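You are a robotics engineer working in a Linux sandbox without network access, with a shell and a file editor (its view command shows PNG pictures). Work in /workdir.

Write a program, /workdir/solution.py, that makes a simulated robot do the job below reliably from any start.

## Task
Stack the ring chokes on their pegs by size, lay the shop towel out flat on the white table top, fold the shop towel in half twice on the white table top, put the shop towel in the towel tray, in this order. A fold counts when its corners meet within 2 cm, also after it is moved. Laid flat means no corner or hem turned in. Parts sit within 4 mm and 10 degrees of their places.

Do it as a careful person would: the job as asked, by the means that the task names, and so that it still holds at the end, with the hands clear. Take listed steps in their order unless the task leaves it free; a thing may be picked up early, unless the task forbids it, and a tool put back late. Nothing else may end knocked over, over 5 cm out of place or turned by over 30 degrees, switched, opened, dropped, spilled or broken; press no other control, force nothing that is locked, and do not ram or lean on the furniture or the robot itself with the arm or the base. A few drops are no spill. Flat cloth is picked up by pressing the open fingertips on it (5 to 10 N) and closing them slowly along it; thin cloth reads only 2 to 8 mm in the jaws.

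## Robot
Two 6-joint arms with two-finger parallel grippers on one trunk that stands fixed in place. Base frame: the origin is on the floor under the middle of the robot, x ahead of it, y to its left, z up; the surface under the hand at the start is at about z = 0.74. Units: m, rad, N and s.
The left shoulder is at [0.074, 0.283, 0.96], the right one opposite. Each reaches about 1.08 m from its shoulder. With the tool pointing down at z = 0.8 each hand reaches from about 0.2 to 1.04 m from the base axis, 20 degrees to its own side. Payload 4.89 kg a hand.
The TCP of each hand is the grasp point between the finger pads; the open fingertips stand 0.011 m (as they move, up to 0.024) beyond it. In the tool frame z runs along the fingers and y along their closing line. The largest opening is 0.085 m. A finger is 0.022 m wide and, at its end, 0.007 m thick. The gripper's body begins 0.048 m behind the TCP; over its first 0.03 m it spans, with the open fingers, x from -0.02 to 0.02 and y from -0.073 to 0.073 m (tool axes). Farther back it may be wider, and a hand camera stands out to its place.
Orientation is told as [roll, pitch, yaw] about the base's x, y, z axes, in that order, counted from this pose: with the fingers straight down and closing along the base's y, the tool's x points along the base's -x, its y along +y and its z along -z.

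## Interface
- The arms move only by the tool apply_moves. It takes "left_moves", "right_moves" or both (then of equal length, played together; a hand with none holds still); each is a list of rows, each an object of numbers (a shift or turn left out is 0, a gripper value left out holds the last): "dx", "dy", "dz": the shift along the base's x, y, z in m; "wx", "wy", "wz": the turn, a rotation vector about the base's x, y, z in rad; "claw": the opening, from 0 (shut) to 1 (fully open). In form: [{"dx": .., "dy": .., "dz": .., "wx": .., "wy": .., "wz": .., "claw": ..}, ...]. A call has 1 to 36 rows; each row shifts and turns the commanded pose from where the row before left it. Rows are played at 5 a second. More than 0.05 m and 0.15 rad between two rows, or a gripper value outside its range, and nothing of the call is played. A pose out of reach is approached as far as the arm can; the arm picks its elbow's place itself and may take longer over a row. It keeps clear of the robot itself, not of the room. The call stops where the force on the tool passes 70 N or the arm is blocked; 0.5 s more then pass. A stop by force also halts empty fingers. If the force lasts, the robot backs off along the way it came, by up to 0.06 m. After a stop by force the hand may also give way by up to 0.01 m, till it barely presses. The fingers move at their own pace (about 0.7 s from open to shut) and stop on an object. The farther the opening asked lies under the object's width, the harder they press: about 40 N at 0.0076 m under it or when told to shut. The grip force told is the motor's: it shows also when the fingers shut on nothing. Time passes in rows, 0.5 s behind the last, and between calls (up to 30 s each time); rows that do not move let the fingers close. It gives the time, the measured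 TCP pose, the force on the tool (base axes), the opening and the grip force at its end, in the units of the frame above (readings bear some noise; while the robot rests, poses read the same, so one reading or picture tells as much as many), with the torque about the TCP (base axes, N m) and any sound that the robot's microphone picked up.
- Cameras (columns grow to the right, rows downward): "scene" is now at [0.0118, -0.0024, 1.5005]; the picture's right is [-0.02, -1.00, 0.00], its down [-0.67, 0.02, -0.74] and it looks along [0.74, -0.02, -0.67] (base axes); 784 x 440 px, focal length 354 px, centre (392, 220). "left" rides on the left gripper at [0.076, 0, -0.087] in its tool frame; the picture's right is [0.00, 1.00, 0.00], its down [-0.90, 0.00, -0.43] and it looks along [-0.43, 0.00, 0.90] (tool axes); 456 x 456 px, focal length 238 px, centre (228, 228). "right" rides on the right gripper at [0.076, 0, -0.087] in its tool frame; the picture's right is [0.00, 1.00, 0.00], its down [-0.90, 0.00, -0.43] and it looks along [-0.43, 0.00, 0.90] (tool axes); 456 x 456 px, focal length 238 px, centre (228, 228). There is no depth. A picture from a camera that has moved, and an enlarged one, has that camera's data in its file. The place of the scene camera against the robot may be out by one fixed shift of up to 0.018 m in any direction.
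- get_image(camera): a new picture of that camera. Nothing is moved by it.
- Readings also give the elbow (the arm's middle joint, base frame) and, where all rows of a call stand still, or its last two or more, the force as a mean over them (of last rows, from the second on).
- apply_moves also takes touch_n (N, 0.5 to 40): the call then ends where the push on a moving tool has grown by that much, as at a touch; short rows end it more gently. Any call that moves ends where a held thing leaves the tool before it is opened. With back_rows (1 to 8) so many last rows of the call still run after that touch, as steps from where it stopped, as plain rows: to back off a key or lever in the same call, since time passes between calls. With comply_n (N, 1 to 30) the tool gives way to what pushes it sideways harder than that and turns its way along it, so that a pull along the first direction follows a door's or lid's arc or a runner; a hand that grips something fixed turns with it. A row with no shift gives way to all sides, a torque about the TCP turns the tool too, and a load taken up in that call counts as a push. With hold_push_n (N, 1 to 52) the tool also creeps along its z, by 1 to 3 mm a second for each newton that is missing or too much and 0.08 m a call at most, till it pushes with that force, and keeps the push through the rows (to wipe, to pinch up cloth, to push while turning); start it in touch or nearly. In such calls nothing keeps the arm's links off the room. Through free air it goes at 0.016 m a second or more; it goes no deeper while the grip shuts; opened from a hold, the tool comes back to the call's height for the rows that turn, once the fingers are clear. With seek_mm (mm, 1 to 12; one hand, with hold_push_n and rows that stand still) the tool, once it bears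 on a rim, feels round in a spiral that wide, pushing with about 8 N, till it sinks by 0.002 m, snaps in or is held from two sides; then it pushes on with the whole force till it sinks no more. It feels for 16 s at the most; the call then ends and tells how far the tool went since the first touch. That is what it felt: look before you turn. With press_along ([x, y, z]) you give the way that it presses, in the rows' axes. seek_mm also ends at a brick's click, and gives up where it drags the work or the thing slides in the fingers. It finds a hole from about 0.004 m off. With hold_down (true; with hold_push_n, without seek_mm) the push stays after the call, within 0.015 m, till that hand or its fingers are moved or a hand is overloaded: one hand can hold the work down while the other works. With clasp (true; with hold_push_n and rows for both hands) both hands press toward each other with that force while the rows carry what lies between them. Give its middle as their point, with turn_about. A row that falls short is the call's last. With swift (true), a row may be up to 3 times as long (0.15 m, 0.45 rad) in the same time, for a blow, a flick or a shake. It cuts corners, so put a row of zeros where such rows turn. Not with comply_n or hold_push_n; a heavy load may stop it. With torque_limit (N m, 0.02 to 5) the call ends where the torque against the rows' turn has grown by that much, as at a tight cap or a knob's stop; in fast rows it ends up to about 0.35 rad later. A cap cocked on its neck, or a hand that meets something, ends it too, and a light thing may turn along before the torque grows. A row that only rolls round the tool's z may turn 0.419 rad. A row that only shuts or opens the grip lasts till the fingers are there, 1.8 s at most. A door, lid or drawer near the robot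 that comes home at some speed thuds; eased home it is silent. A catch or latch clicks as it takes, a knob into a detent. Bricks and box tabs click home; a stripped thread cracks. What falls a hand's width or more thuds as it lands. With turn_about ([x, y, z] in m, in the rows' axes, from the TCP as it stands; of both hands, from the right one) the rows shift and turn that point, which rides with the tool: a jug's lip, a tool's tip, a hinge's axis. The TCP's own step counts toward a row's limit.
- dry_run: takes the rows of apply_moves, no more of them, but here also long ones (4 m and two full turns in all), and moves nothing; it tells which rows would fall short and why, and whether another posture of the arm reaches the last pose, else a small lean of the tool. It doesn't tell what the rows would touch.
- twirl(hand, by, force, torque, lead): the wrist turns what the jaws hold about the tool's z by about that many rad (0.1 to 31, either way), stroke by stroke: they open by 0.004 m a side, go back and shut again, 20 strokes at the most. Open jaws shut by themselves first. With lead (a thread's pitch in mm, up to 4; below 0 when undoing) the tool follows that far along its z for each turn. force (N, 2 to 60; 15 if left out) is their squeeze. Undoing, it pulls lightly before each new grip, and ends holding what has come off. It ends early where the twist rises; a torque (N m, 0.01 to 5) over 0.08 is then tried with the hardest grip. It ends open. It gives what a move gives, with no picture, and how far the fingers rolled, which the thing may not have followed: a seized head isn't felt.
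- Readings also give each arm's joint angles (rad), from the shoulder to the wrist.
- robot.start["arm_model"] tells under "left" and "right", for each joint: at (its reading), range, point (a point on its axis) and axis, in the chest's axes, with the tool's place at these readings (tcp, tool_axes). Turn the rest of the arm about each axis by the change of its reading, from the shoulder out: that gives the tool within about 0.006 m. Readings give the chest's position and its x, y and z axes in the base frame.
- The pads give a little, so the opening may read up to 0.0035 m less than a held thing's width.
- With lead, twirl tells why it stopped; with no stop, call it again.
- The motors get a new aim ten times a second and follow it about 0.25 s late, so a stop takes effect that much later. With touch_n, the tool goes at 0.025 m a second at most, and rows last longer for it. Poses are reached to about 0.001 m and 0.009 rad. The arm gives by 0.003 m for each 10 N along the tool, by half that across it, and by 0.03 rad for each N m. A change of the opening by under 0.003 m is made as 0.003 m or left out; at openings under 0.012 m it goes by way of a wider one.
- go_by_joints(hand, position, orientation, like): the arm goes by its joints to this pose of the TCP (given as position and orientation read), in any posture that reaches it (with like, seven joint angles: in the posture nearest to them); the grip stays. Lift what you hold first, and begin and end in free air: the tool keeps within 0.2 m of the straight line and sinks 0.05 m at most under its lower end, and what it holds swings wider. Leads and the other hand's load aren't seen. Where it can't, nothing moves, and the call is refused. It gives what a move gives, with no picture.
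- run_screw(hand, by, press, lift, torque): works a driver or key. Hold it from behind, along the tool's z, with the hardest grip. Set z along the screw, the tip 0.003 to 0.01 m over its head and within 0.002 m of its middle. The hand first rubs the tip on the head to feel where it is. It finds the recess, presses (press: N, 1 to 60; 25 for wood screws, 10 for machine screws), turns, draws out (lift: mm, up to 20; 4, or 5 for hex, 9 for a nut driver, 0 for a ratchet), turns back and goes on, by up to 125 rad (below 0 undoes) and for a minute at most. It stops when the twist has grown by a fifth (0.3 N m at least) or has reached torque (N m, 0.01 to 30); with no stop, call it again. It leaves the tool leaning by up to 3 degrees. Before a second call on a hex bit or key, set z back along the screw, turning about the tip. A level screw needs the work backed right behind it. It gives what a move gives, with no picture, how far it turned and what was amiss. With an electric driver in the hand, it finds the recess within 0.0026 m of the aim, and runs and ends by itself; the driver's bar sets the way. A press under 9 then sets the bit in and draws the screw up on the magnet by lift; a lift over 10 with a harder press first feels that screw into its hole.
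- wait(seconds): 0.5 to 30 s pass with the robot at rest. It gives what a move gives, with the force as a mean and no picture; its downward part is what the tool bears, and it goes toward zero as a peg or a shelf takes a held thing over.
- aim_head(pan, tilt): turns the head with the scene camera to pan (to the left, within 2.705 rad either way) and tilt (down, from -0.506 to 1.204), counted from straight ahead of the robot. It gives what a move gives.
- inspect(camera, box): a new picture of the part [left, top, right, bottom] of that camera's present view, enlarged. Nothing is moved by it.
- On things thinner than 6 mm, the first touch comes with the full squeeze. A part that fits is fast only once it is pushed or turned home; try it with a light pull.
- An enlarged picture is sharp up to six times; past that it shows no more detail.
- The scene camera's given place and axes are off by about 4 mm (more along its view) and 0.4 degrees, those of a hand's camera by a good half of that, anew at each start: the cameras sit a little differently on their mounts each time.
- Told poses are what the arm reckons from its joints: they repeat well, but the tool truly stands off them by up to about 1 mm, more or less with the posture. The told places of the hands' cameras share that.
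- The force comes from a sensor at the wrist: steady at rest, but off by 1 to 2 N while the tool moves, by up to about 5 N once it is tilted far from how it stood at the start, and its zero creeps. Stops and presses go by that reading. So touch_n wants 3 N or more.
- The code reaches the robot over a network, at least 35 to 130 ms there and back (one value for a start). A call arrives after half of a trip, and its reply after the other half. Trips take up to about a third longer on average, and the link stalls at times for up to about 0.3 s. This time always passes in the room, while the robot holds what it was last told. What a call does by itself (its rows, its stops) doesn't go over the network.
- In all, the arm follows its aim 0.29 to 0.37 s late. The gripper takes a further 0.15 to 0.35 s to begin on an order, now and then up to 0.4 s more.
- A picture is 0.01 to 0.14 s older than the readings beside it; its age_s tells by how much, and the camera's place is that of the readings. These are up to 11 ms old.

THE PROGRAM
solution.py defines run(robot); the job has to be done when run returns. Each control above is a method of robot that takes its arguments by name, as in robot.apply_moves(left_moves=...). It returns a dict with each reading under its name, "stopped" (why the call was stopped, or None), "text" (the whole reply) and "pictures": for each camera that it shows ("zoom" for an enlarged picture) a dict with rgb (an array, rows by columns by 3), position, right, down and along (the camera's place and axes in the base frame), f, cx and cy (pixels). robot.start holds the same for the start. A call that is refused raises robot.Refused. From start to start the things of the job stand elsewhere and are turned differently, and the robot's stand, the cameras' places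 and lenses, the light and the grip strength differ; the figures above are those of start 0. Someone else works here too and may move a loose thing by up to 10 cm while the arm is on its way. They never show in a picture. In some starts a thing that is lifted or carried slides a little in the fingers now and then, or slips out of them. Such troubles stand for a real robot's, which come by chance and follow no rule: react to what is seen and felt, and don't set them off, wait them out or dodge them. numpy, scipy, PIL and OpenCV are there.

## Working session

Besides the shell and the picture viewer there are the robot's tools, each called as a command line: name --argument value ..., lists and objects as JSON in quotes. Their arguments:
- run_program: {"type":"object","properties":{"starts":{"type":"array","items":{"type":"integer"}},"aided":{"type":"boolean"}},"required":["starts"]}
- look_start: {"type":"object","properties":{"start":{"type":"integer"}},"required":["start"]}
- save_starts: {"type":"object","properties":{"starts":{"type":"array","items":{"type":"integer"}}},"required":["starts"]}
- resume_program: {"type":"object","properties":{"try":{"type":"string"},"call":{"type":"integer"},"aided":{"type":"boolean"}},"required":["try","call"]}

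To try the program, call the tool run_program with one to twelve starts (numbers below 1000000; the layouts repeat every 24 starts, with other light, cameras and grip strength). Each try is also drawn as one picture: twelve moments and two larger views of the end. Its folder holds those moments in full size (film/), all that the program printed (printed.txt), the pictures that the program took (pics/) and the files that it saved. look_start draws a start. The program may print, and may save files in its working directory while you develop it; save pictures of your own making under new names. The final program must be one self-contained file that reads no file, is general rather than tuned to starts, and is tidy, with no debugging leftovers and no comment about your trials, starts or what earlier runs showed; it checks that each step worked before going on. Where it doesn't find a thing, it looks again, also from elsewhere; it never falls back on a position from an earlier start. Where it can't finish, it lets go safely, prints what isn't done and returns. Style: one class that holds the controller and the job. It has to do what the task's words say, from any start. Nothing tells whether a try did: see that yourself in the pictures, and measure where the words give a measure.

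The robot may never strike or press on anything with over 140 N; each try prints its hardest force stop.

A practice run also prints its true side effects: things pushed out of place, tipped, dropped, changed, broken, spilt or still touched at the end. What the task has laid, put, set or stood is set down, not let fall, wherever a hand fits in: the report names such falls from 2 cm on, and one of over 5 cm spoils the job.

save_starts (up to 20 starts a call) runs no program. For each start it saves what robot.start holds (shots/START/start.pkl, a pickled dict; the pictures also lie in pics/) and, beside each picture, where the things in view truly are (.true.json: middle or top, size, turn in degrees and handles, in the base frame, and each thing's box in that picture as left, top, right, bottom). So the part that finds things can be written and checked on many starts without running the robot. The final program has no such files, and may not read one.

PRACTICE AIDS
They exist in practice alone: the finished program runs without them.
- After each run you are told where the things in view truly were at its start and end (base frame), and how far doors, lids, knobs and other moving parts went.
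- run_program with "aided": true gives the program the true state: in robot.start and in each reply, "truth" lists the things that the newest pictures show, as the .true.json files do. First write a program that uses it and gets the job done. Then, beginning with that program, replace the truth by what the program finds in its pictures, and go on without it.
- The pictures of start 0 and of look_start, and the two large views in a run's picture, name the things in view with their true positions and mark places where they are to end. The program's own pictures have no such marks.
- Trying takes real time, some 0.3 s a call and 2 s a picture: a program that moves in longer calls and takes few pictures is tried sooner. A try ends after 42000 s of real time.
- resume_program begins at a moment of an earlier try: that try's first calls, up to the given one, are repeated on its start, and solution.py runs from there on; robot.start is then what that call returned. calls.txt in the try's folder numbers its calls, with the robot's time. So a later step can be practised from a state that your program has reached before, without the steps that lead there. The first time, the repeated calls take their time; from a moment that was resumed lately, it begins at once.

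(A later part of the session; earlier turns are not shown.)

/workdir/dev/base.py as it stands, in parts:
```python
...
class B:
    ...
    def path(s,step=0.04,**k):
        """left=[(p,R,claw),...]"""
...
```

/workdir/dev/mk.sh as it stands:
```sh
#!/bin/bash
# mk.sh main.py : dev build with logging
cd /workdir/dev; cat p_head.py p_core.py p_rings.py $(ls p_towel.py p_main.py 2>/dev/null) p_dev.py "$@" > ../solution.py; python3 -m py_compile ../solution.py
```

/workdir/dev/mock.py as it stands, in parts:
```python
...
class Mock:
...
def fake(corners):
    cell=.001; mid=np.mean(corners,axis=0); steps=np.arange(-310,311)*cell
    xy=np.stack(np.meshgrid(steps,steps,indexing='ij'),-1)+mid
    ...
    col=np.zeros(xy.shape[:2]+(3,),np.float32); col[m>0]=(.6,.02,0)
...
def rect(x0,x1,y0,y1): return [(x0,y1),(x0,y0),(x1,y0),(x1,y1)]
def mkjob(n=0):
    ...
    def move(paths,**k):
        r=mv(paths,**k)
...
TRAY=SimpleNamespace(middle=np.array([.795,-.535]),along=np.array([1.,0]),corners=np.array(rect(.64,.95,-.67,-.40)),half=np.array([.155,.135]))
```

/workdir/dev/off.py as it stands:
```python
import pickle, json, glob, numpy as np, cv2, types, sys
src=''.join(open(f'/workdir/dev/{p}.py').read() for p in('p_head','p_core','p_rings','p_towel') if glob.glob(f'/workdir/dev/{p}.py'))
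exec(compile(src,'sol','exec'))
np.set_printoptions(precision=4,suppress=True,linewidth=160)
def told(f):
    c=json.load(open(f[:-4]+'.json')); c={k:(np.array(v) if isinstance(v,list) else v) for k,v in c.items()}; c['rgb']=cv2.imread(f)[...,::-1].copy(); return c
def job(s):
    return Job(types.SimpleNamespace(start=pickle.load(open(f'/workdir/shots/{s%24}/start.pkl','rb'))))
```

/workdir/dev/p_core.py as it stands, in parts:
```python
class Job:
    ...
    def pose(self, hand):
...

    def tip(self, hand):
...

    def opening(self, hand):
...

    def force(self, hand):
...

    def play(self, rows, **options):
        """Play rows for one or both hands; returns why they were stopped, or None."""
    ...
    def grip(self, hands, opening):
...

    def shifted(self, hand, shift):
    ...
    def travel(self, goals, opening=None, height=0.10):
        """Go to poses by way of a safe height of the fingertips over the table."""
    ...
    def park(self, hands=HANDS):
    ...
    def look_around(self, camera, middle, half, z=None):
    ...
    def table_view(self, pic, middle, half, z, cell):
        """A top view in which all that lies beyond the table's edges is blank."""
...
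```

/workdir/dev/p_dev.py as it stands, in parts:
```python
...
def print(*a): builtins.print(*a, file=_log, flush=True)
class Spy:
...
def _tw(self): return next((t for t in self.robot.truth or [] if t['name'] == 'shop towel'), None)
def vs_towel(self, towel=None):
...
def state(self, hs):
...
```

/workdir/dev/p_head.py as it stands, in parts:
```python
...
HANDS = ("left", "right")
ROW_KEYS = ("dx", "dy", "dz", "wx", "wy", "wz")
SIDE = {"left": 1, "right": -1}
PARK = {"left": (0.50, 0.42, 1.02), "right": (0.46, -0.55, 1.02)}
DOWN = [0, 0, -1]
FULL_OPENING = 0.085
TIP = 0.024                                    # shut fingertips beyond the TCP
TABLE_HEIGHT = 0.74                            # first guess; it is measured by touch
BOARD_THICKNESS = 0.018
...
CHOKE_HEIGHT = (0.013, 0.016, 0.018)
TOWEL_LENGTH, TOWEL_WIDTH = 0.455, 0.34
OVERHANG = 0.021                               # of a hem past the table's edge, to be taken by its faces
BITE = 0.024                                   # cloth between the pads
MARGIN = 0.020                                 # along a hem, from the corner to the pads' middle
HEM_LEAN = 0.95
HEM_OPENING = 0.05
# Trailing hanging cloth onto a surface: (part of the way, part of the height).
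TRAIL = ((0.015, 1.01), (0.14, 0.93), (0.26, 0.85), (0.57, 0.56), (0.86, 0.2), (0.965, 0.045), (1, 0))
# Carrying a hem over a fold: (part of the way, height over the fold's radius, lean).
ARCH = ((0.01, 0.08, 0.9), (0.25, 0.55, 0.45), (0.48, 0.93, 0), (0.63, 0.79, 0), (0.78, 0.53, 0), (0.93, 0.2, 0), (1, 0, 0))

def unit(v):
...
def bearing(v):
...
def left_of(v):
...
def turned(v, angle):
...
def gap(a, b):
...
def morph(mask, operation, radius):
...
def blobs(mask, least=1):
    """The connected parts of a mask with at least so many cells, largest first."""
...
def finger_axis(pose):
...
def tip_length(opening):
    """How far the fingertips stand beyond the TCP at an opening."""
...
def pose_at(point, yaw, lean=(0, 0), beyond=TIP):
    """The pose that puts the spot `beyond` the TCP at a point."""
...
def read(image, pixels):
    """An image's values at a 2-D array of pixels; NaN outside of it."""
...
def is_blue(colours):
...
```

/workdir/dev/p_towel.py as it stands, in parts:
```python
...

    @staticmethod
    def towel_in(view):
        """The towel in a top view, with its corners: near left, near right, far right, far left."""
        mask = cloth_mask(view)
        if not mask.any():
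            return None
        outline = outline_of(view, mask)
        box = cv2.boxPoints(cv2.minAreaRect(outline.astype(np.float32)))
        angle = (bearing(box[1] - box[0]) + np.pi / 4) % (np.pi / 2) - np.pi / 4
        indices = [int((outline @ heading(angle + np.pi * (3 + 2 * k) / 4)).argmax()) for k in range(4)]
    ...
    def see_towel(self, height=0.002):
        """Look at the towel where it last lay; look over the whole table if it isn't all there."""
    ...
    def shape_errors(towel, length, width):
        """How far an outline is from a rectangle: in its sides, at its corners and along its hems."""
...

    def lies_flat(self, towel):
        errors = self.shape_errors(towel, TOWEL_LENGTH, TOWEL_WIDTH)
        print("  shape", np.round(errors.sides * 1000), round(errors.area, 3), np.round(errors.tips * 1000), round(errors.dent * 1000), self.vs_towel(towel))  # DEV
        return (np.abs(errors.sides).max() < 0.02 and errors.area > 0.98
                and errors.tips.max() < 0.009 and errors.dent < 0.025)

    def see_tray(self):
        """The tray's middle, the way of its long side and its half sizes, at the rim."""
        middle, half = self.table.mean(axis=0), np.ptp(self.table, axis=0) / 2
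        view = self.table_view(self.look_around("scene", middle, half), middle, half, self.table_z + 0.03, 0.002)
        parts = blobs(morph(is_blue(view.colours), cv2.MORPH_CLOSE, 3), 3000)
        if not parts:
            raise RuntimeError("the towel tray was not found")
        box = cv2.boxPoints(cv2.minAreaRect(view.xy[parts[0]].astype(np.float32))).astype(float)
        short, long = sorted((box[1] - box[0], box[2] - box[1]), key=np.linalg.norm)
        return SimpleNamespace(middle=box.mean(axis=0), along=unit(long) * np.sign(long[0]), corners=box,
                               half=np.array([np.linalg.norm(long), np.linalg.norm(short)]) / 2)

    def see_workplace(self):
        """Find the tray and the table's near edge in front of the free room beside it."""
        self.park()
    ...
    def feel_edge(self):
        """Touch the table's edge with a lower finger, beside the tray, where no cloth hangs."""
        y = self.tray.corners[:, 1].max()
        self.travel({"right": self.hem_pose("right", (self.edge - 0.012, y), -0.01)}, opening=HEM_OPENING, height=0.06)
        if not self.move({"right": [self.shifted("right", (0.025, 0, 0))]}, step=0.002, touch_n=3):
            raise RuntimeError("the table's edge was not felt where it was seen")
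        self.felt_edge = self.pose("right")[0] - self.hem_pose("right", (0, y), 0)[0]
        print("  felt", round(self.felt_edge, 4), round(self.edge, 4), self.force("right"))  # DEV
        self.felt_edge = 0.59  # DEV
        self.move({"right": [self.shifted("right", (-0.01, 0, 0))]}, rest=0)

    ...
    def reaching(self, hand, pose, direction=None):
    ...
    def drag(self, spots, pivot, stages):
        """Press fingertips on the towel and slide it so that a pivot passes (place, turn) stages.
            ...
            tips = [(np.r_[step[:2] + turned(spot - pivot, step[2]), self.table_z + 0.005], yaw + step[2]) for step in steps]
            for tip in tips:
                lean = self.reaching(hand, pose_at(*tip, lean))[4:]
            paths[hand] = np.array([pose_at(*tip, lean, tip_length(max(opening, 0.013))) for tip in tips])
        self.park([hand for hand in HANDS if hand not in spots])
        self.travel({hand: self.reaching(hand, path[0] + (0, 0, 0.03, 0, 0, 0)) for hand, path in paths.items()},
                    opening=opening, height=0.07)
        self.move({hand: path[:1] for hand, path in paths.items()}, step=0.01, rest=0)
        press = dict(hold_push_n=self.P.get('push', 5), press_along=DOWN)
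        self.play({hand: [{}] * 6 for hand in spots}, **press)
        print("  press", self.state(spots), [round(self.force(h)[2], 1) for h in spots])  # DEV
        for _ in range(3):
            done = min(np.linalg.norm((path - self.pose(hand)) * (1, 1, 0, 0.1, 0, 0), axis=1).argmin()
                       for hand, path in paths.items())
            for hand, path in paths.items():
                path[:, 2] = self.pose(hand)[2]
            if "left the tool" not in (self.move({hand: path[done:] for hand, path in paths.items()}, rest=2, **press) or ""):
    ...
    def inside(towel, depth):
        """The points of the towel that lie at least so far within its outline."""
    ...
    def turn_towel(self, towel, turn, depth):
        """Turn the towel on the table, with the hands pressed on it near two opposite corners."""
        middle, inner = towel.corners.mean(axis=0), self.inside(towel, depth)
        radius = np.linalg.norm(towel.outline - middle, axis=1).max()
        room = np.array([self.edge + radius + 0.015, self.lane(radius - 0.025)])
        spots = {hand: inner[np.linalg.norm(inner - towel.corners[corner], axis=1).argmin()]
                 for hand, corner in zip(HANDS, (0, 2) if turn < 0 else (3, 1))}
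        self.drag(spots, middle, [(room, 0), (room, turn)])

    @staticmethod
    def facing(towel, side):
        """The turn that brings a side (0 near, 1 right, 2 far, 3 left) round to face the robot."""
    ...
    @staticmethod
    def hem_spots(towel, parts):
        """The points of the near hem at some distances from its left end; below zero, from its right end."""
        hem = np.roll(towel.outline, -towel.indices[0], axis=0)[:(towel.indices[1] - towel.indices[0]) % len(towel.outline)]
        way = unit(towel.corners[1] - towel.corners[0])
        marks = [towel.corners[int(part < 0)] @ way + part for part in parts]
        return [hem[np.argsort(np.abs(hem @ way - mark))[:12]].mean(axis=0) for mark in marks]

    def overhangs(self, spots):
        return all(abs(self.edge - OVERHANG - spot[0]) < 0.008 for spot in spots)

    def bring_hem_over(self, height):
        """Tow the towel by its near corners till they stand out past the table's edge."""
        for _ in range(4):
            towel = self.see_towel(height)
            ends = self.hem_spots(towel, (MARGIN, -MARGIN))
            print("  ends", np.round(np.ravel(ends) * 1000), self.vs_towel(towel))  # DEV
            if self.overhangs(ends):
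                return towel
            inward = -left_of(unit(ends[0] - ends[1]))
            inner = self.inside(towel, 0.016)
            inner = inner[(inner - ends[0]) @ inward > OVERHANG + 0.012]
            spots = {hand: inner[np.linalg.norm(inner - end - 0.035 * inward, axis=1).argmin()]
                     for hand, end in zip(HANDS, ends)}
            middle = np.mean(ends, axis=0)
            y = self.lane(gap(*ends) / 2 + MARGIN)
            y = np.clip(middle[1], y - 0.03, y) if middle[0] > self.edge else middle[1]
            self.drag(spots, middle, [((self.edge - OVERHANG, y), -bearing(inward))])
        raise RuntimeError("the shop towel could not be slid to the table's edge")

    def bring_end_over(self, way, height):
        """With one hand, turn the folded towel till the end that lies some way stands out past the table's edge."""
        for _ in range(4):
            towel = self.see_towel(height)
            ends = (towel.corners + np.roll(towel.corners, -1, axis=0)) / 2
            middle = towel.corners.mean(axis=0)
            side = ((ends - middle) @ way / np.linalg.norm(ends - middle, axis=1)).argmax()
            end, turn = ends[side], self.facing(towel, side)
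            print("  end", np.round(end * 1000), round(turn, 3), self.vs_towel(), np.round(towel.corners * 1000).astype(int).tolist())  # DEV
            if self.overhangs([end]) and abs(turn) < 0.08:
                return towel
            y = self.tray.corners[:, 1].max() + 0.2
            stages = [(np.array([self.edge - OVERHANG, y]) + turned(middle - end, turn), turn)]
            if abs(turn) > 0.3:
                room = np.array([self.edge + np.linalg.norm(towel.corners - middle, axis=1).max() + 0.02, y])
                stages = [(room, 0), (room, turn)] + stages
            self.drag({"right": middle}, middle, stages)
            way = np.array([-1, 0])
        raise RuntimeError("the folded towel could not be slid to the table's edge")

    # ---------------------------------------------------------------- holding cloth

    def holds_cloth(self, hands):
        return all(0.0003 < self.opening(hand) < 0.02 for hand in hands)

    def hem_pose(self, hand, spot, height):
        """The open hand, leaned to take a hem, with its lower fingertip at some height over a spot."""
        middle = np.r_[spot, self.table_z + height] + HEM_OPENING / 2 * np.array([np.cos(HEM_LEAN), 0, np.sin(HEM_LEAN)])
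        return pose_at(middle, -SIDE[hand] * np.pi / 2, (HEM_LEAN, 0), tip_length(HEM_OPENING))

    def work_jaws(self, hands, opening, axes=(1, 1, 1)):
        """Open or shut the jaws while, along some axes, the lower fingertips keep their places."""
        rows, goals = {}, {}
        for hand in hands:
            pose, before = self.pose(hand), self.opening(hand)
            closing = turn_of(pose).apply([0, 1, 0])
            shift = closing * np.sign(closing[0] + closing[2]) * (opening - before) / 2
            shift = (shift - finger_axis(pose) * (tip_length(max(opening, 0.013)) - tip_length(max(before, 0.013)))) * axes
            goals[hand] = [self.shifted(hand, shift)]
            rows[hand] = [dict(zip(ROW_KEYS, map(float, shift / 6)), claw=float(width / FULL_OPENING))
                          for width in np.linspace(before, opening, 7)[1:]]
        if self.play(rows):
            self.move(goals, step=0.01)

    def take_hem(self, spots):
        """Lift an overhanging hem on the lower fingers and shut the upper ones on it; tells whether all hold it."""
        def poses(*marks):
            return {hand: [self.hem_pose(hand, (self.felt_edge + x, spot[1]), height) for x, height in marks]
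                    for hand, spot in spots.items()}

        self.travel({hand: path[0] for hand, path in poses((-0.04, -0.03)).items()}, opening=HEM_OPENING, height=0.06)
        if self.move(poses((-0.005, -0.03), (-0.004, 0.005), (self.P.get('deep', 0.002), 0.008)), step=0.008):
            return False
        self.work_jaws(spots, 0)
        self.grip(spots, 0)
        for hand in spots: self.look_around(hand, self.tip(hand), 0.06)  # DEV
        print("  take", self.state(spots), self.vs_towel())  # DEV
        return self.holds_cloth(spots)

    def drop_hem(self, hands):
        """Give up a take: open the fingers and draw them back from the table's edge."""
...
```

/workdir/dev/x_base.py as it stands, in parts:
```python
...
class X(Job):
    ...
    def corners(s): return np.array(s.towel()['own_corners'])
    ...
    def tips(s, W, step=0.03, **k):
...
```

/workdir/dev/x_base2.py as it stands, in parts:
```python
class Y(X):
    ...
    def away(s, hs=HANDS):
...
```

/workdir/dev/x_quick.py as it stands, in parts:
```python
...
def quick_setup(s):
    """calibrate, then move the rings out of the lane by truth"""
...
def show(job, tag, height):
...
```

```bash
cd /workdir/dev; cp p_towel.py old_towel_q2.py; python3 - <<'E'
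import re
s=open('p_towel.py').read()
def sub(name,new):
    global s
    m=re.search(r'(    @staticmethod\n)?    def '+name+r'\(.*?(?=\n    (def |@staticmethod|# -----)|\Z)',s,re.S)
    assert m,name
    s=s[:m.start()]+new.strip('\n')+'\n'*(bool(new.strip()))+s[m.end()+(not new.strip()):]
sub('lies_flat','''
    def lies_flat(self, towel):
        errors = self.shape_errors(towel, TOWEL_LENGTH, TOWEL_WIDTH)
        print("  shape", np.round(errors.sides * 1000), round(errors.area, 3), np.round(errors.tips * 1000), round(errors.dent * 1000), self.vs_towel(towel))  # DEV
        return (-0.012 < errors.sides.min() and errors.sides.max() < 0.025 and errors.area > 0.98
                and errors.tips.max() < 0.01 and errors.dent < 0.025)
''')
sub('see_tray','''
    def see_tray(self):
        """The tray's middle, the way of its long side and its half sizes."""
        middle, half = self.table.mean(axis=0), np.ptp(self.table, axis=0) / 2
        pic = self.look_around("scene", middle, half)
        foot, rim = (self.table_view(pic, middle, half, self.table_z + height, 0.002) for height in (0, TRAY_HEIGHT))
        parts = blobs(morph(is_blue(foot.colours) & is_blue(rim.colours), cv2.MORPH_CLOSE, 3), 1500)
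        if not parts:
            raise RuntimeError("the towel tray was not found")
        box = cv2.boxPoints(cv2.minAreaRect(rim.xy[parts[0]].astype(np.float32))).astype(float)
        short, long = sorted((box[1] - box[0], box[2] - box[1]), key=np.linalg.norm)
        return SimpleNamespace(middle=box.mean(axis=0), along=unit(long) * np.sign(long[0]), corners=box,
                               half=np.array([np.linalg.norm(long), np.linalg.norm(short)]) / 2)
''')
s=s.replace("        self.felt_edge = 0.59  # DEV\n","").replace('self.felt_edge = self.pose("right")[0] - self.hem_pose("right", (0, y), 0)[0]','self.felt_edge = self.pose("right")[0] - self.hem_pose("right", (0, y), 0)[0] - PAD_GIVE')
sub('overhangs','')
sub('bring_hem_over','''
    def bring_hem_over(self, height, overhang=OVERHANG, y=None):
        """Tow the towel by its near corners till they stand out past the table's edge."""
        for _ in range(4):
            towel = self.see_towel(height)
            ends = self.hem_spots(towel)
            print("  ends", np.round(np.ravel(ends) * 1000), self.vs_towel(towel))  # DEV
            if all(abs(self.edge - overhang - end[0]) < 0.006 for end in ends):
                return towel
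            inward = -left_of(unit(ends[0] - ends[1]))
            inner = self.inside(towel, 0.016)
            inner = inner[(inner - ends[0]) @ inward > overhang + 0.014]
            spots = {hand: inner[np.linalg.norm(inner - end - 0.035 * inward, axis=1).argmin()]
                     for hand, end in zip(HANDS, ends)}
            middle, lane = np.mean(ends, axis=0), self.lane(gap(*ends) / 2 + MARGIN) if y is None else y
            lane = np.clip(middle[1], lane - 0.03, lane) if middle[0] > self.edge else middle[1]
            self.drag(spots, middle, [((self.edge - overhang + 0.002, lane), -bearing(inward))])
        raise RuntimeError("the shop towel could not be slid to the table's edge")
''')
sub('bring_end_over','')
sub('hem_spots','''
    @staticmethod
    def hem_spots(towel):
        """Where the left and the right hand take the near hem."""
        hem = np.roll(towel.outline, -towel.indices[0], axis=0)[:(towel.indices[1] - towel.indices[0]) % len(towel.outline)]
        way = unit(towel.corners[1] - towel.corners[0])
        return [hem[np.argsort(np.abs(hem @ way - mark))[:12]].mean(axis=0)
                for mark in towel.corners[:2] @ way + (MARGIN, -MARGIN)]
''')
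s=s[:s.index("    # ---------------------------------------------------------------- holding cloth")]+'''    # ---------------------------------------------------------------- holding cloth

    def holds_cloth(self):
        return all(0.0003 < self.opening(hand) < 0.02 for hand in HANDS)

    def hem_pose(self, hand, spot, height):
        """The open hand, leaned to take a hem, with its lower fingertip at some height over a spot."""
        middle = np.r_[spot, self.table_z + height] + HEM_OPENING / 2 * np.array([np.cos(HEM_LEAN), 0, np.sin(HEM_LEAN)])
        return pose_at(middle, -SIDE[hand] * np.pi / 2, (HEM_LEAN, 0), tip_length(HEM_OPENING))

    def shut_from_above(self):
        """Shut the leaned jaws while the lower fingertips keep their places."""
        rows, goals = {}, {}
        for hand in HANDS:
            before = self.opening(hand)
            shift = (-before / 2 * np.array([np.cos(HEM_LEAN), 0, np.sin(HEM_LEAN)])
                     - finger_axis(self.pose(hand)) * (TIP - tip_length(before)))
            goals[hand] = [self.shifted(hand, shift)]
            rows[hand] = [dict(zip(ROW_KEYS, map(float, shift / 6)), claw=float(width / FULL_OPENING))
                          for width in np.linspace(before, 0, 7)[1:]]
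        if self.play(rows):
            self.move(goals, step=0.01)
        self.grip(HANDS, 0)

    def take_hem(self, towel, thinnest=0.0003, thickest=0.02):
        """Lift the overhanging hem on the lower fingers and shut the upper ones on it; tells whether both hold it."""
        def poses(*marks):
            return {hand: [self.hem_pose(hand, (self.felt_edge + x, spot[1]), height) for x, height in marks]
                    for hand, spot in zip(HANDS, self.hem_spots(towel))}

        self.travel({hand: path[0] for hand, path in poses((-0.04, -0.03)).items()}, opening=HEM_OPENING, height=0.06)
        if not self.move(poses((-0.005, -0.03), (-0.004, 0.005), (self.P.get('deep', 0.003), 0.008)), step=0.008):
            self.shut_from_above()
            print("  take", self.state(HANDS), self.vs_towel())  # DEV
            if all(thinnest < self.opening(hand) < thickest for hand in HANDS):
                return True
        self.grip(HANDS, HEM_OPENING / 2)
        self.move({hand: [self.shifted(hand, (-0.04, 0, 0.01))] for hand in HANDS}, step=0.01, rest=0)
        self.park()
        return False

    def lead(self, paths, step=0.03, rest=1):
        """Lead the fingertips through (spot, height, lean) marks, leaning more where the reach asks for it."""
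        poses = {}
        for hand, marks in paths.items():
            yaw = -SIDE[hand] * np.pi / 2
            poses[hand] = np.array([self.reaching(hand, pose_at(np.r_[spot, self.table_z + height], yaw, (lean, 0)), AHEAD)
                                    for spot, height, lean in marks])
            poses[hand][:, 2] += (LOOSE / 2 + FINGER) * np.sin(poses[hand][:, 4])
        return not self.move(poses, step=step, rest=rest) and self.holds_cloth()

    def let_go(self, height, way=1, rise=0.0):
        """Loosen the jaws and stroke on over the hem, away from the robot or towards it, so that it lies down."""
        spots = {hand: self.tip(hand)[:2] + way * self.P.get('stroke', 0.028) * AHEAD for hand in HANDS}
        self.grip(HANDS, LOOSE)
        self.lead({hand: [(spot, height + up, self.pose(hand)[4]) for up in (rise, 0.05)] for hand, spot in spots.items()},
                  step=0.008, rest=0)
        self.park()

    def put_down(self):
        print("  put down", self.state(HANDS))  # DEV
        self.lead({hand: [(np.maximum(self.tip(hand)[:2], (self.edge + 0.2, -1)), 0.02, 0)] for hand in HANDS})
        self.let_go(0.02)

    # ---------------------------------------------------------------- laying the towel flat

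    def span(self):
        return gap(self.tip("left")[:2], self.tip("right")[:2])

    @staticmethod
    def abreast(marks, y, span):
        """The paths of two hands that hold a hem across the table, from (x, height, lean) marks."""
        return {hand: [((x, y + side * span / 2), height, lean) for x, height, lean in marks] for hand, side in SIDE.items()}

    def raise_hem(self, slack):
        """Lift the held hem off the table's edge and bring the fingers upright."""
        marks = [(self.edge + 0.005, 0.025, 0.8), (self.edge + 0.03, 0.08, 0)]
        return self.lead(self.abreast(marks, (self.tip("left") + self.tip("right"))[1] / 2, self.span() - slack))

    def draw_taut(self):
        """Part the hands till the hem between them is just taut; tells whether both still hold it."""
        def pull():
            self.play({hand: [{}] * 3 for hand in HANDS})
            return (self.force("right") - self.force("left")) @ across / 2

        def part(distance, **options):
            self.move({hand: [self.shifted(hand, side * distance / 2 * across)] for hand, side in SIDE.items()},
                      step=0.0025, rest=0, **options)

        across = np.r_[unit((self.tip("left") - self.tip("right"))[:2]), 0]
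        slack = np.clip(pull(), -1, 1)
        for _ in range(6):
            part(TOWEL_LENGTH + 0.02 - self.span(), touch_n=3)
            tension = pull() - slack
            print("  taut", round(self.span(), 4), round(tension, 1), round(slack, 1))  # DEV
            if tension > 1.2 or not self.holds_cloth() or self.span() > TOWEL_LENGTH + 0.015:
                break
        part(-np.clip(0.006 * np.log(max(tension, 1.5) / 1.5), 0, 0.02))
        return self.holds_cloth()

    def spread_towel(self):
        """Hang the towel from its two near corners and trail it onto the table, away from the robot."""
        if not self.take_hem(self.bring_hem_over(0.002)):
            return
        if not (self.raise_hem(0.005) and self.draw_taut()):
            return self.put_down()
        span, y = self.span(), self.lane(self.span() / 2 + MARGIN)
        drop = (TOWEL_LENGTH if span < TOWEL_WIDTH else TOWEL_WIDTH) - BITE
        end = self.edge + drop + (0.004 if span < TOWEL_WIDTH else 0.1)
        start = self.edge - 0.05
        held = self.lead(self.abreast([(self.edge + 0.04, drop + 0.04, 0), (start, drop + 0.04, 0)], y, span), step=0.04, rest=3)
        marks = [(start + part * drop, height * drop + 0.012, 0) for part, height in TRAIL] + [(end, 0.005, 0)]
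        if not (held and self.lead(self.abreast(marks, y, span))):
            return self.put_down()
        self.look_around("scene", (0.85, y), 0.27); print("  laid", self.state(HANDS), self.vs_towel())  # DEV
        self.let_go(0.005)

    def lay_flat(self):
        """Spread the towel till it is seen to lie flat, with its long sides pointing away."""
        for _ in range(self.P.get('passes', 6)):
            towel = self.see_towel()
            if self.lies_flat(towel):
                return towel
            if towel.area > 0.8 * TOWEL_LENGTH * TOWEL_WIDTH and towel.sides[[0, 2]].sum() > towel.sides[[1, 3]].sum():
                self.turn_towel(towel, self.facing(towel, 1), 0.025)
            self.spread_towel()
        towel = self.see_towel(); print("FLAT?", self.lies_flat(towel))  # DEV
        return towel

    # ---------------------------------------------------------------- folding

    def fold(self, layers):
        """Lay the near corners on the far ones; tells whether they were carried over."""
        height = 0.002 * layers
        towel = self.bring_hem_over(height)
        if not self.take_hem(towel, thickest=0.0015 + 0.0013 * layers):
            return False
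        starts = np.array([self.tip(hand)[:2] for hand in HANDS])
        sides = towel.corners[:1:-1] - towel.corners[:2]
        if layers > 1:
            sides[0] = unit(sides[0] + 2 * sides[1]) * np.linalg.norm(sides[1])
        lengths = np.linalg.norm(sides, axis=1, keepdims=True)
        ends = starts + sides * (1 - (2 * BITE + self.P.get('short', 0.008)) / lengths)
        across = np.array([[0.5], [-0.5]]) * unit(ends[0] - ends[1])
        ends = ends.mean(axis=0) + across * (gap(*starts) + self.P.get('stretch', 0.004))
        starts = starts + across * self.P.get('stretch', 0.004)
        print("  plan", np.round(np.r_[lengths.ravel(), ends.ravel(), towel.corners.ravel(), self.felt_edge - self.edge] * 1000))  # DEV
        top = 0.002 + 0.006 * layers
        paths = {hand: [(start + part * (end - start), top + rise * gap(start, end) / 2, lean) for part, rise, lean in ARCH]
                 for hand, start, end in zip(HANDS, starts, ends)}
        if not self.lead(paths):
            self.put_down()
            return False
        self.look_around("scene", towel.corners[2:].mean(axis=0), 0.22); print("  over", self.state(HANDS), self.vs_towel())  # DEV
        self.let_go(top, rise=self.P.get('rise%d' % layers, 0))
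        return True

    # ---------------------------------------------------------------- filling the tray

    def slide_tray(self, y):
        """Push the tray across the table, with the right hand's spread fingers, till its middle is at y."""
        for _ in range(3):
            tray = self.see_tray()
            shift = y - tray.middle[1]
            print("  tray", np.round(np.r_[tray.middle, tray.half, bearing(tray.along)] * 1000), self.vs_tray())  # DEV
            if abs(shift) < 0.012:
                return tray
            way = np.sign(shift) * left_of(tray.along)
            touch = tray.middle - way * (tray.half[1] + 0.011)
            start, end, clear = (pose_at(np.r_[spot, self.table_z + 0.018], bearing(left_of(tray.along)), beyond=tip_length(FULL_OPENING))
                                 for spot in (touch - 0.015 * way, touch + (0, shift), touch + (0, shift) - 0.01 * way))
            self.travel({"right": start + (0, 0, 0.03, 0, 0, 0)}, opening=FULL_OPENING, height=0.07)
            self.move({"right": [start, end, clear]}, step=0.012, rest=0)
            self.park()
        raise RuntimeError("the towel tray could not be slid to its place")

    def put_in_tray(self, goal):
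        """Take the folded towel by its near side and trail it into the tray, towards the robot."""
        packet = self.bring_hem_over(0.006, self.P.get('over3', OVERHANG), goal[1])
        tray = self.slide_tray(packet.outline[:, 1].min() - 0.035 - self.tray.half[1])
        if not self.take_hem(packet):
            return False
        drop, span = packet.sides[1] - BITE, self.span() + self.P.get('stretch3', 0.003)
        y = (self.tip("left") + self.tip("right"))[1] / 2
        far = tray.middle[0] + tray.half[0] - 0.035
        held = (self.raise_hem(-0.003) and self.lead(self.abreast([(self.edge + 0.1, drop + 0.065, 0)], y, span), rest=0))
        if self.P.get('flip'):
            near = tray.middle[0] - tray.half[0] + 0.03
            held = held and self.lead(self.abreast([(near, drop + 0.065, 0)], tray.middle[1], span), step=0.02, rest=4)
            marks = [(near + part * drop, height * drop + 0.016, 0) for part, height in TRAIL] + [(near + drop + 0.02, 0.016, 0)]
        else:
            held = held and self.lead(self.abreast([(far, drop + 0.065, 0)], tray.middle[1], span), step=0.02, rest=4)
            marks = [(far - part * drop, height * drop + 0.016, 0.4) for part, height in TRAIL] + [(far - drop - 0.005, 0.012, 0.4)]
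        self.look_around("scene", tray.middle, 0.2, 0.82); print("  hang", self.state(HANDS), self.vs_towel())  # DEV
        if not (held and self.lead(self.abreast(marks, tray.middle[1], span), step=0.012)):
            self.put_down()
            return False
        self.look_around("scene", tray.middle, 0.17); print("  over", self.state(HANDS), self.vs_towel())  # DEV
        self.let_go(marks[-1][1], 1 if self.P.get('flip') else -1, rise=0.012)
        return True
'''
s=s.replace("self.P.get('push', 5)","5")
open('p_towel.py','w').write(s)
h=open('p_head.py').read()
h=h.replace("TOWEL_LENGTH, TOWEL_WIDTH = 0.455, 0.34","TOWEL_LENGTH, TOWEL_WIDTH = 0.458, 0.348\nTRAY_HEIGHT = 0.035")
h=h.replace("OVERHANG = 0.021 ","OVERHANG = 0.017 ").replace("BITE = 0.024 ","BITE = 0.021 ")
h=h.replace("HEM_OPENING = 0.05\n","HEM_OPENING = 0.05\nLOOSE = 0.02                                   # the opening that lets a hem slide out\n")
h=h.replace("DOWN = [0, 0, -1]\n","DOWN = [0, 0, -1]\nAHEAD = np.array([1.0, 0.0])\n")
h=h.replace("TABLE_HEIGHT = 0.74 ","FINGER = 0.007                                 # a fingertip's thickness\nPAD_GIVE = 0.0013                              # how far the hand goes on before a light touch is felt\nTABLE_HEIGHT = 0.74 ")
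h=h.replace("ARCH = ((0.01, 0.08, 0.9),","ARCH = ((0.01, 0.03, 0.9),")
open('p_head.py','w').write(h)
d=open('p_dev.py').read()
d+='''def vs_tray(self):
    t = next((t for t in self.robot.truth or [] if t['name'] == 'towel tray' and 'centre' in t), None) or next((t for t in self.robot.truth or [] if t['name'] == 'towel tray'), None)
    return t and f"{t.get('centre', t.get('top'))} {t.get('yaw')}"
Job.vs_tray = vs_tray
'''
open('p_dev.py','w').write(d)
E
cat > x7.py <<'E'
V = {0: dict(spin=1), 1: dict(spin=0, over3=.026), 2: dict(spin=1, flip=1, rise1=.012, rise2=.012), 3: dict(spin=0, over3=.026, flip=1, rise2=.012),
     4: dict(spin=1, over3=.02, rise2=.02), 5: dict(spin=0, over3=.032, rise1=.012, rise2=.012), 6: dict(spin=1, over3=.02, stroke=.02, rise2=.012), 7: dict(spin=0, over3=.022, stroke=.02),
     8: dict(spin=1, deep=.006, rise2=.012), 9: dict(spin=0, over3=.026, deep=.006, rise2=.02), 15: dict(spin=1, rise2=.012, stretch=.007), 17: dict(spin=0, over3=.03, flip=1, rise2=.012, stretch=.007)}
def run(robot):
    T = time.time()
    job = Job(Spy(robot))
    try:
        n = quick_setup(job); job.P = dict(passes=4, **V[n]); print(V[n])
        job.see_workplace(); job.feel_edge(); job.park(); print('edge', job.edge, job.tray.middle, job.tray.half, job.state([]), time.time() - T)
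        towel = job.lay_flat(); print('FLAT', job.state([]), job.vs_towel())
        for _ in range(2):
            if job.fold(1): break
        piece = show(job, 'F1', 0.004)
        job.turn_towel(piece, job.facing(piece, 1), 0.035)
        piece = show(job, 'T1', 0.004)
        for _ in range(2):
            if job.fold(2): break
        packet = show(job, 'F2', 0.006)
        middle, goal = packet.corners.mean(axis=0), np.array([job.edge + 0.11, job.lane(0) + 0.07])
        turn = job.facing(packet, 0) + job.P['spin'] * np.pi
        job.drag({'right': middle}, middle, [(middle, turn), (goal, turn)])
        show(job, 'T2', 0.006)
        for _ in range(2):
            if job.put_in_tray(goal): break
        job.look_around('scene', (0.8, -0.2), 0.17); print('IN', job.state([]), job.vs_towel(), 'top', _tw(job)['top_z'])
        job.slide_tray(job.tray.middle[1])
        job.look_around('scene', job.tray.middle, 0.17); print('END', job.state([]), job.vs_towel(), 'top', _tw(job)['top_z'])
    except RuntimeError as e:
        print('ERR', e); builtins.print('ERR', e)
    print('end', job.now['t'], time.time() - T, job.robot.n)
E
cat > t10.py <<'E'
from mock import *
j=mkjob(); j.park(); j.tray=TRAY; j.edge=j.felt_edge=.59; j.robot.n=0; j.P=dict(passes=3); j.vs_tray=lambda:''
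def seq(*T):
    T=list(T); j.see_towel=lambda *a:fake(T.pop(0))
seq(rect(.64,.96,-.25,0),rect(.64,.96,-.25,0),rect(.573,.89,-.25,0),rect(.69,1.04,-.33,.1),rect(.65,1.08,-.25,.1),rect(.573,1.0,-.25,.1),rect(.6,1.058,-.25,.1)); print('F'); t=j.lay_flat()
seq(rect(.6,1.058,-.25,.1),rect(.573,1.031,-.25,.1)); print('fold1'); j.fold(1)
t=fake(rect(.80,1.031,-.25,.1)); print('turn'); j.turn_towel(t,j.facing(t,1),.035)
seq(rect(.64,.99,-.19,.04),rect(.573,.923,-.13,.1)); print('fold2'); j.fold(2)
m=np.array([.84,-.03]); j.drag({'right':m},m,[(m,np.pi),(np.array([.7,.07]),np.pi)])
def tray(y): return SimpleNamespace(middle=np.array([.795,y]),along=np.array([1.,0]),half=np.array([.155,.135]))
TT=[tray(-.535),tray(-.215),tray(-.215),tray(-.535)]; j.see_tray=lambda:TT.pop(0)
seq(rect(.61,.79,-.045,.185),rect(.573,.753,-.045,.185)); print('tray'); j.put_in_tray(np.array([.7,.07])); j.slide_tray(-.535)
print(j.now['t'])
E
python3 t10.py 2>&1 | cut -c1-170
```

```text
     > l:[500, 420, 996] yaw0.00 lean[0. 0.] r:[460, -550, 996] yaw0.00 lean[0. 0.]
F
  shape [ -99. -140.  -99. -140.] 0.505 [1. 1. 1. 1.] 0 
  ends [ 640.  -21.  640. -230.] 
     > l:[675, -21, 775] yaw-1.57 lean[0. 0.] r:[675, -230, 775] yaw1.57 lean[0. 0.]
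     > l:[675, -21, 745] yaw-1.57 lean[0. 0.] r:[675, -230, 745] yaw1.57 lean[0. 0.]
  press l:[675, -21, 745] yaw-1.57 lean[0. 0.] r:[675, -230, 745] yaw1.57 lean[0. 0.] [np.float64(0.0), np.float64(0.0)]
     > l:[610, 50, 745] yaw-1.57 lean[0. 0.] r:[610, -159, 745] yaw1.57 lean[0. 0.]
  slid l:[610, 50, 745] yaw-1.57 lean[0. 0.] r:[610, -159, 745] yaw1.57 lean[0. 0.] None
     > l:[610, 50, 775] yaw-1.57 lean[0. 0.] r:[610, -159, 775] yaw1.57 lean[0. 0.]
     > l:[500, 420, 996] yaw-1.57 lean[0. 0.] r:[460, -550, 996] yaw1.57 lean[0. 0.]
  ends [ 572.  -21.  572. -230.] 
     > l:[567, -21, 729] yaw-1.57 lean[0.95 0.  ] r:[567, -230, 729] yaw1.57 lean[ 0.95 -0.  ]
     > l:[610, -21, 767] yaw-1.57 lean[0.95 0.  ] r:[610, -230, 767] yaw1.57 lean[ 0.95 -0.  ]
  take l:[593, -21, 748] yaw-1.57 lean[0.95 0.  ] r:[593, -230, 748] yaw1.57 lean[ 0.95 -0.  ] 
     > l:[620, -23, 820] yaw-1.57 lean[-0.  0.] r:[620, -227, 820] yaw1.57 lean[-0. -0.]
     > l:[620, 114, 820] yaw-1.57 lean[-0.  0.] r:[620, -364, 820] yaw1.57 lean[-0. -0.]
  taut 0.478 3.0 0.0
     > l:[620, 112, 820] yaw-1.57 lean[-0.  0.] r:[620, -362, 820] yaw1.57 lean[-0. -0.]
     > l:[540, 80, 1107] yaw-1.57 lean[-0.  0.] r:[540, -394, 1107] yaw1.57 lean[-0. -0.]
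     > l:[1017, 80, 752] yaw-1.57 lean[0.42 0.  ] r:[1017, -394, 748] yaw1.57 lean[ 0.15 -0.  ]
  laid l:[1017, 80, 752] yaw-1.57 lean[0.42 0.  ] r:[1017, -394, 748] yaw1.57 lean[ 0.15 -0.  ] 
     > l:[1045, 80, 804] yaw-1.57 lean[0.57 0.  ] r:[1045, -394, 800] yaw1.57 lean[ 0.27 -0.  ]
     > l:[500, 420, 996] yaw-1.57 lean[0. 0.] r:[460, -550, 996] yaw1.57 lean[-0. -0.]
  shape [  81. -110.   81. -110.] 0.949 [1. 1. 1. 1.] 0 
Traceback (most recent call last):
  File "/workdir/dev/t10.py", line 5, in <module>
    seq(rect(.64,.96,-.25,0),rect(.64,.96,-.25,0),rect(.573,.89,-.25,0),rect(.69,1.04,-.33,.1),rect(.65,1.08,-.25,.1),rect(.573,1.0,-.25,.1),rect(.6,1.058,-.25,.1)); prin
                                                                                                                                                                          
  File "sol", line 1132, in lay_flat
  File "sol", line 974, in turn_towel
  File "sol", line 942, in drag
  File "sol", line 924, in reaching
RuntimeError: [1.05 0.01 0.76] is out of the left hand's reach
```

```bash
cd /workdir/dev; python3 - <<'E'
s=open('p_towel.py').read()
s=s.replace("""        self.drag(spots, middle, [(room, 0), (room, turn)])
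""","""        depth_after = -min(turned(corner - middle, turn)[0] for corner in towel.corners)
        self.drag(spots, middle, [(room, 0), (room, 0.6 * turn), ((self.edge + depth_after + 0.015, room[1]), turn)])
""")
s=s.replace("(0.004 if span < TOWEL_WIDTH else 0.1)","(0.004 if span < TOWEL_WIDTH else 0.05)")
open('p_towel.py','w').write(s)
E
python3 t10.py 2>&1 | cut -c1-150 | tail -n +22
```

```text
  laid l:[967, 80, 749] yaw-1.57 lean[0.21 0.  ] r:[967, -394, 745] yaw1.57 lean[-0. -0.] 
     > l:[995, 80, 801] yaw-1.57 lean[0.33 0.  ] r:[995, -394, 797] yaw1.57 lean[ 0.09 -0.  ]
     > l:[500, 420, 996] yaw-1.57 lean[-0.  0.] r:[460, -550, 996] yaw1.57 lean[-0. -0.]
  shape [  81. -110.   81. -110.] 0.949 [1. 1. 1. 1.] 0 
     > l:[715, 75, 775] yaw-0.78 lean[ 0.47 -0.19] r:[1015, -305, 775] yaw2.36 lean[0.21 0.02]
     > l:[715, 75, 745] yaw-0.78 lean[ 0.47 -0.19] r:[1015, -305, 745] yaw2.36 lean[0.21 0.02]
  press l:[715, 75, 745] yaw-0.78 lean[ 0.47 -0.19] r:[1015, -305, 745] yaw2.36 lean[0.21 0.02] [np.float64(0.0), np.float64(0.0)]
     > l:[1010, -1, 745] yaw-2.36 lean[ 0.47 -0.19] r:[629, -301, 745] yaw0.78 lean[0.21 0.02]
  slid l:[1010, -1, 745] yaw-2.36 lean[ 0.47 -0.19] r:[629, -301, 745] yaw0.78 lean[0.21 0.02] None
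     > l:[1010, -1, 775] yaw-2.36 lean[ 0.47 -0.19] r:[629, -301, 775] yaw0.78 lean[0.21 0.02]
     > l:[500, 420, 996] yaw-2.36 lean[0. 0.] r:[460, -550, 996] yaw0.78 lean[ 0. -0.]
  ends [ 650.   79.  650. -230.] 
     > l:[685, 79, 775] yaw-1.57 lean[-0.  0.] r:[685, -230, 775] yaw1.57 lean[ 0. -0.]
     > l:[685, 79, 745] yaw-1.57 lean[-0.  0.] r:[685, -230, 745] yaw1.57 lean[ 0. -0.]
  press l:[685, 79, 745] yaw-1.57 lean[-0.  0.] r:[685, -230, 745] yaw1.57 lean[ 0. -0.] [np.float64(0.0), np.float64(0.0)]
     > l:[610, 79, 745] yaw-1.57 lean[-0.  0.] r:[610, -230, 745] yaw1.57 lean[ 0. -0.]
  slid l:[610, 79, 745] yaw-1.57 lean[-0.  0.] r:[610, -230, 745] yaw1.57 lean[ 0. -0.] None
     > l:[610, 79, 775] yaw-1.57 lean[-0.  0.] r:[610, -230, 775] yaw1.57 lean[ 0. -0.]
     > l:[500, 420, 996] yaw-1.57 lean[-0.  0.] r:[460, -550, 996] yaw1.57 lean[ 0. -0.]
  ends [ 572.   79.  572. -230.] 
     > l:[567, 79, 729] yaw-1.57 lean[0.95 0.  ] r:[567, -230, 729] yaw1.57 lean[ 0.95 -0.  ]
     > l:[610, 79, 767] yaw-1.57 lean[0.95 0.  ] r:[610, -230, 767] yaw1.57 lean[0.95 0.  ]
  take l:[593, 79, 748] yaw-1.57 lean[0.95 0.  ] r:[593, -230, 748] yaw1.57 lean[0.95 0.  ] 
     > l:[620, 77, 820] yaw-1.57 lean[0. 0.] r:[620, -227, 820] yaw1.57 lean[0. 0.]
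     > l:[620, 164, 820] yaw-1.57 lean[0. 0.] r:[620, -314, 820] yaw1.57 lean[0. 0.]
  taut 0.478 2.0 1.0
     > l:[620, 163, 820] yaw-1.57 lean[0. 0.] r:[620, -313, 820] yaw1.57 lean[0. 0.]
     > l:[540, 80, 1107] yaw-1.57 lean[0. 0.] r:[540, -396, 1107] yaw1.57 lean[0. 0.]
     > l:[967, 80, 749] yaw-1.57 lean[0.21 0.  ] r:[967, -396, 745] yaw1.57 lean[0. 0.]
  laid l:[967, 80, 749] yaw-1.57 lean[0.21 0.  ] r:[967, -396, 745] yaw1.57 lean[0. 0.] 
     > l:[995, 80, 801] yaw-1.57 lean[0.33 0.  ] r:[995, -396, 797] yaw1.57 lean[ 0.09 -0.  ]
     > l:[500, 420, 996] yaw-1.57 lean[0. 0.] r:[460, -550, 996] yaw1.57 lean[-0.  0.]
  shape [ 1. -2.  1. -2.] 1.011 [1. 1. 1. 1.] 0 
fold1
  ends [ 600.   79.  600. -230.] 
     > l:[635, 79, 775] yaw-1.57 lean[-0.  0.] r:[635, -230, 775] yaw1.57 lean[-0.  0.]
     > l:[635, 79, 745] yaw-1.57 lean[-0.  0.] r:[635, -230, 745] yaw1.57 lean[-0.  0.]
  press l:[635, 79, 745] yaw-1.57 lean[-0.  0.] r:[635, -230, 745] yaw1.57 lean[-0.  0.] [np.float64(0.0), np.float64(0.0)]
     > l:[610, 79, 745] yaw-1.57 lean[-0.  0.] r:[610, -230, 745] yaw1.57 lean[-0.  0.]
  slid l:[610, 79, 745] yaw-1.57 lean[-0.  0.] r:[610, -230, 745] yaw1.57 lean[-0.  0.] None
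     > l:[610, 79, 775] yaw-1.57 lean[-0.  0.] r:[610, -230, 775] yaw1.57 lean[-0.  0.]
     > l:[500, 420, 996] yaw-1.57 lean[-0.  0.] r:[460, -550, 996] yaw1.57 lean[-0.  0.]
  ends [ 573.   79.  573. -230.] 
     > l:[567, 79, 729] yaw-1.57 lean[0.95 0.  ] r:[567, -230, 729] yaw1.57 lean[0.95 0.  ]
     > l:[610, 79, 767] yaw-1.57 lean[0.95 0.  ] r:[610, -230, 767] yaw1.57 lean[ 0.95 -0.  ]
  take l:[593, 79, 748] yaw-1.57 lean[0.95 0.  ] r:[593, -230, 748] yaw1.57 lean[ 0.95 -0.  ] 
  plan [ 456.  456.  999.   81.  999. -232.  574.  100.  574. -250. 1030. -249. 1030.   99.    0.]
     > l:[999, 81, 754] yaw-1.57 lean[0.33 0.  ] r:[999, -232, 751] yaw1.57 lean[ 0.15 -0.  ]
  over l:[999, 81, 754] yaw-1.57 lean[0.33 0.  ] r:[999, -232, 751] yaw1.57 lean[ 0.15 -0.  ] 
     > l:[1027, 81, 806] yaw-1.57 lean[0.48 0.  ] r:[1027, -232, 803] yaw1.57 lean[ 0.27 -0.  ]
     > l:[500, 420, 996] yaw-1.57 lean[0. 0.] r:[460, -550, 996] yaw1.57 lean[-0. -0.]
turn
     > l:[836, 65, 775] yaw-0.78 lean[ 0.14 -0.06] r:[996, -215, 775] yaw2.36 lean[0.15 0.03]
     > l:[836, 65, 745] yaw-0.78 lean[ 0.14 -0.06] r:[996, -215, 745] yaw2.36 lean[0.15 0.03]
  press l:[836, 65, 745] yaw-0.78 lean[ 0.14 -0.06] r:[996, -215, 745] yaw2.36 lean[0.15 0.03] [np.float64(0.0), np.float64(0.0)]
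     > l:[920, -3, 745] yaw-2.36 lean[ 0.14 -0.06] r:[639, -164, 745] yaw0.78 lean[0.15 0.03]
  slid l:[920, -3, 745] yaw-2.36 lean[ 0.14 -0.06] r:[639, -164, 745] yaw0.78 lean[0.15 0.03] None
     > l:[920, -3, 775] yaw-2.36 lean[ 0.14 -0.06] r:[639, -164, 775] yaw0.78 lean[0.15 0.03]
     > l:[500, 420, 996] yaw-2.36 lean[-0.  0.] r:[460, -550, 996] yaw0.78 lean[-0. -0.]
fold2
  ends [ 640.   19.  640. -170.] 
     > l:[675, 19, 775] yaw-1.57 lean[-0.  0.] r:[675, -170, 775] yaw1.57 lean[0. 0.]
     > l:[675, 19, 745] yaw-1.57 lean[-0.  0.] r:[675, -170, 745] yaw1.57 lean[0. 0.]
  press l:[675, 19, 745] yaw-1.57 lean[-0.  0.] r:[675, -170, 745] yaw1.57 lean[0. 0.] [np.float64(0.0), np.float64(0.0)]
     > l:[610, 50, 745] yaw-1.57 lean[-0.  0.] r:[610, -139, 745] yaw1.57 lean[0. 0.]
  slid l:[610, 50, 745] yaw-1.57 lean[-0.  0.] r:[610, -139, 745] yaw1.57 lean[0. 0.] None
     > l:[610, 50, 775] yaw-1.57 lean[-0.  0.] r:[610, -139, 775] yaw1.57 lean[0. 0.]
     > l:[500, 420, 996] yaw-1.57 lean[-0.  0.] r:[460, -550, 996] yaw1.57 lean[0. 0.]
  ends [ 573.   79.  573. -110.] 
     > l:[567, 79, 729] yaw-1.57 lean[0.95 0.  ] r:[567, -110, 729] yaw1.57 lean[0.95 0.  ]
     > l:[610, 79, 767] yaw-1.57 lean[0.95 0.  ] r:[610, -110, 767] yaw1.57 lean[ 0.95 -0.  ]
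  take l:[593, 79, 748] yaw-1.57 lean[0.95 0.  ] r:[593, -110, 748] yaw1.57 lean[ 0.95 -0.  ] 
  plan [ 348.  348.  891.   82.  891. -111.  574.  100.  574. -130.  922. -129.  922.   99.    0.]
     > l:[891, 82, 754] yaw-1.57 lean[0. 0.] r:[891, -111, 754] yaw1.57 lean[-0.  0.]
  over l:[891, 82, 754] yaw-1.57 lean[0. 0.] r:[891, -111, 754] yaw1.57 lean[-0.  0.] 
     > l:[919, 82, 805] yaw-1.57 lean[0.03 0.  ] r:[919, -111, 804] yaw1.57 lean[-0.  0.]
     > l:[500, 420, 996] yaw-1.57 lean[-0.  0.] r:[460, -550, 996] yaw1.57 lean[-0. -0.]
     > r:[840, -30, 762] yaw-1.57 lean[0. 0.]
     > r:[840, -30, 732] yaw-1.57 lean[0. 0.]
  press r:[840, -30, 732] yaw-1.57 lean[0. 0.] [np.float64(0.0)]
     > r:[700, 70, 732] yaw1.57 lean[-0. -0.]
  slid r:[700, 70, 732] yaw1.57 lean[-0. -0.] None
     > r:[700, 70, 762] yaw1.57 lean[-0. -0.]
     > r:[460, -550, 996] yaw1.57 lean[-0. -0.]
tray
  ends [610. 164. 610. -25.] 
     > l:[645, 164, 775] yaw-1.57 lean[-0.  0.] r:[645, -25, 775] yaw1.57 lean[-0. -0.]
     > l:[645, 164, 745] yaw-1.57 lean[-0.  0.] r:[645, -25, 745] yaw1.57 lean[-0. -0.]
  press l:[645, 164, 745] yaw-1.57 lean[-0.  0.] r:[645, -25, 745] yaw1.57 lean[-0. -0.] [np.float64(0.0), np.float64(0.0)]
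     > l:[610, 164, 745] yaw-1.57 lean[-0.  0.] r:[610, -25, 745] yaw1.57 lean[-0. -0.]
  slid l:[610, 164, 745] yaw-1.57 lean[-0.  0.] r:[610, -25, 745] yaw1.57 lean[-0. -0.] None
     > l:[610, 164, 775] yaw-1.57 lean[-0.  0.] r:[610, -25, 775] yaw1.57 lean[-0. -0.]
     > l:[500, 420, 996] yaw-1.57 lean[-0.  0.] r:[460, -550, 996] yaw1.57 lean[-0. -0.]
  ends [573. 164. 573. -25.] 
  tray [ 795. -535.  155.  135.    0.] 
     > r:[795, -696, 775] yaw1.57 lean[-0. -0.]
     > r:[795, -371, 745] yaw1.57 lean[-0. -0.]
     > r:[460, -550, 996] yaw1.57 lean[-0. -0.]
  tray [ 795. -215.  155.  135.    0.] 
     > l:[567, 164, 729] yaw-1.57 lean[0.95 0.  ] r:[567, -25, 729] yaw1.57 lean[ 0.95 -0.  ]
     > l:[610, 164, 767] yaw-1.57 lean[0.95 0.  ] r:[610, -25, 767] yaw1.57 lean[0.95 0.  ]
  take l:[593, 164, 748] yaw-1.57 lean[0.95 0.  ] r:[593, -25, 748] yaw1.57 lean[0.95 0.  ] 
     > l:[620, 166, 820] yaw-1.57 lean[-0.  0.] r:[620, -26, 820] yaw1.57 lean[0. 0.]
     > l:[690, 166, 962] yaw-1.57 lean[-0.  0.] r:[690, -26, 962] yaw1.57 lean[0. 0.]
     > l:[915, -119, 971] yaw-1.57 lean[0.6 0. ] r:[915, -311, 962] yaw1.57 lean[0. 0.]
  hang l:[915, -119, 971] yaw-1.57 lean[0.6 0. ] r:[915, -311, 962] yaw1.57 lean[0. 0.] 
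     > l:[753, -119, 759] yaw-1.57 lean[0.4 0. ] r:[753, -311, 759] yaw1.57 lean[ 0.4 -0. ]
  over l:[753, -119, 759] yaw-1.57 lean[0.4 0. ] r:[753, -311, 759] yaw1.57 lean[ 0.4 -0. ] 
     > l:[725, -119, 809] yaw-1.57 lean[0.4 0. ] r:[725, -311, 809] yaw1.57 lean[0.4 0. ]
     > l:[500, 420, 996] yaw-1.57 lean[-0. -0.] r:[460, -550, 996] yaw1.57 lean[-0. -0.]
  tray [ 795. -215.  155.  135.    0.] 
     > r:[795, -54, 775] yaw1.57 lean[-0. -0.]
     > r:[795, -379, 745] yaw1.57 lean[-0. -0.]
     > r:[460, -550, 996] yaw1.57 lean[-0. -0.]
  tray [ 795. -535.  155.  135.    0.] 
318.80000000000007
```

```bash
cd /workdir/dev; python3 - <<'E'
s=open('p_towel.py').read()
s=s.replace("self.abreast([(far, drop + 0.065, 0)], tray.middle[1], span)","self.abreast([(far, drop + 0.06, 0.55)], tray.middle[1], span)")
s=s.replace("(far - part * drop, height * drop + 0.016, 0.4)","(far - part * drop, height * drop + 0.012, 0.55 - 0.15 * part)")
open('p_towel.py','w').write(s)
E
python3 t10.py | tail -1; ./mk.sh x_quick.py x7.py
```

```text
318.6000000000001
```

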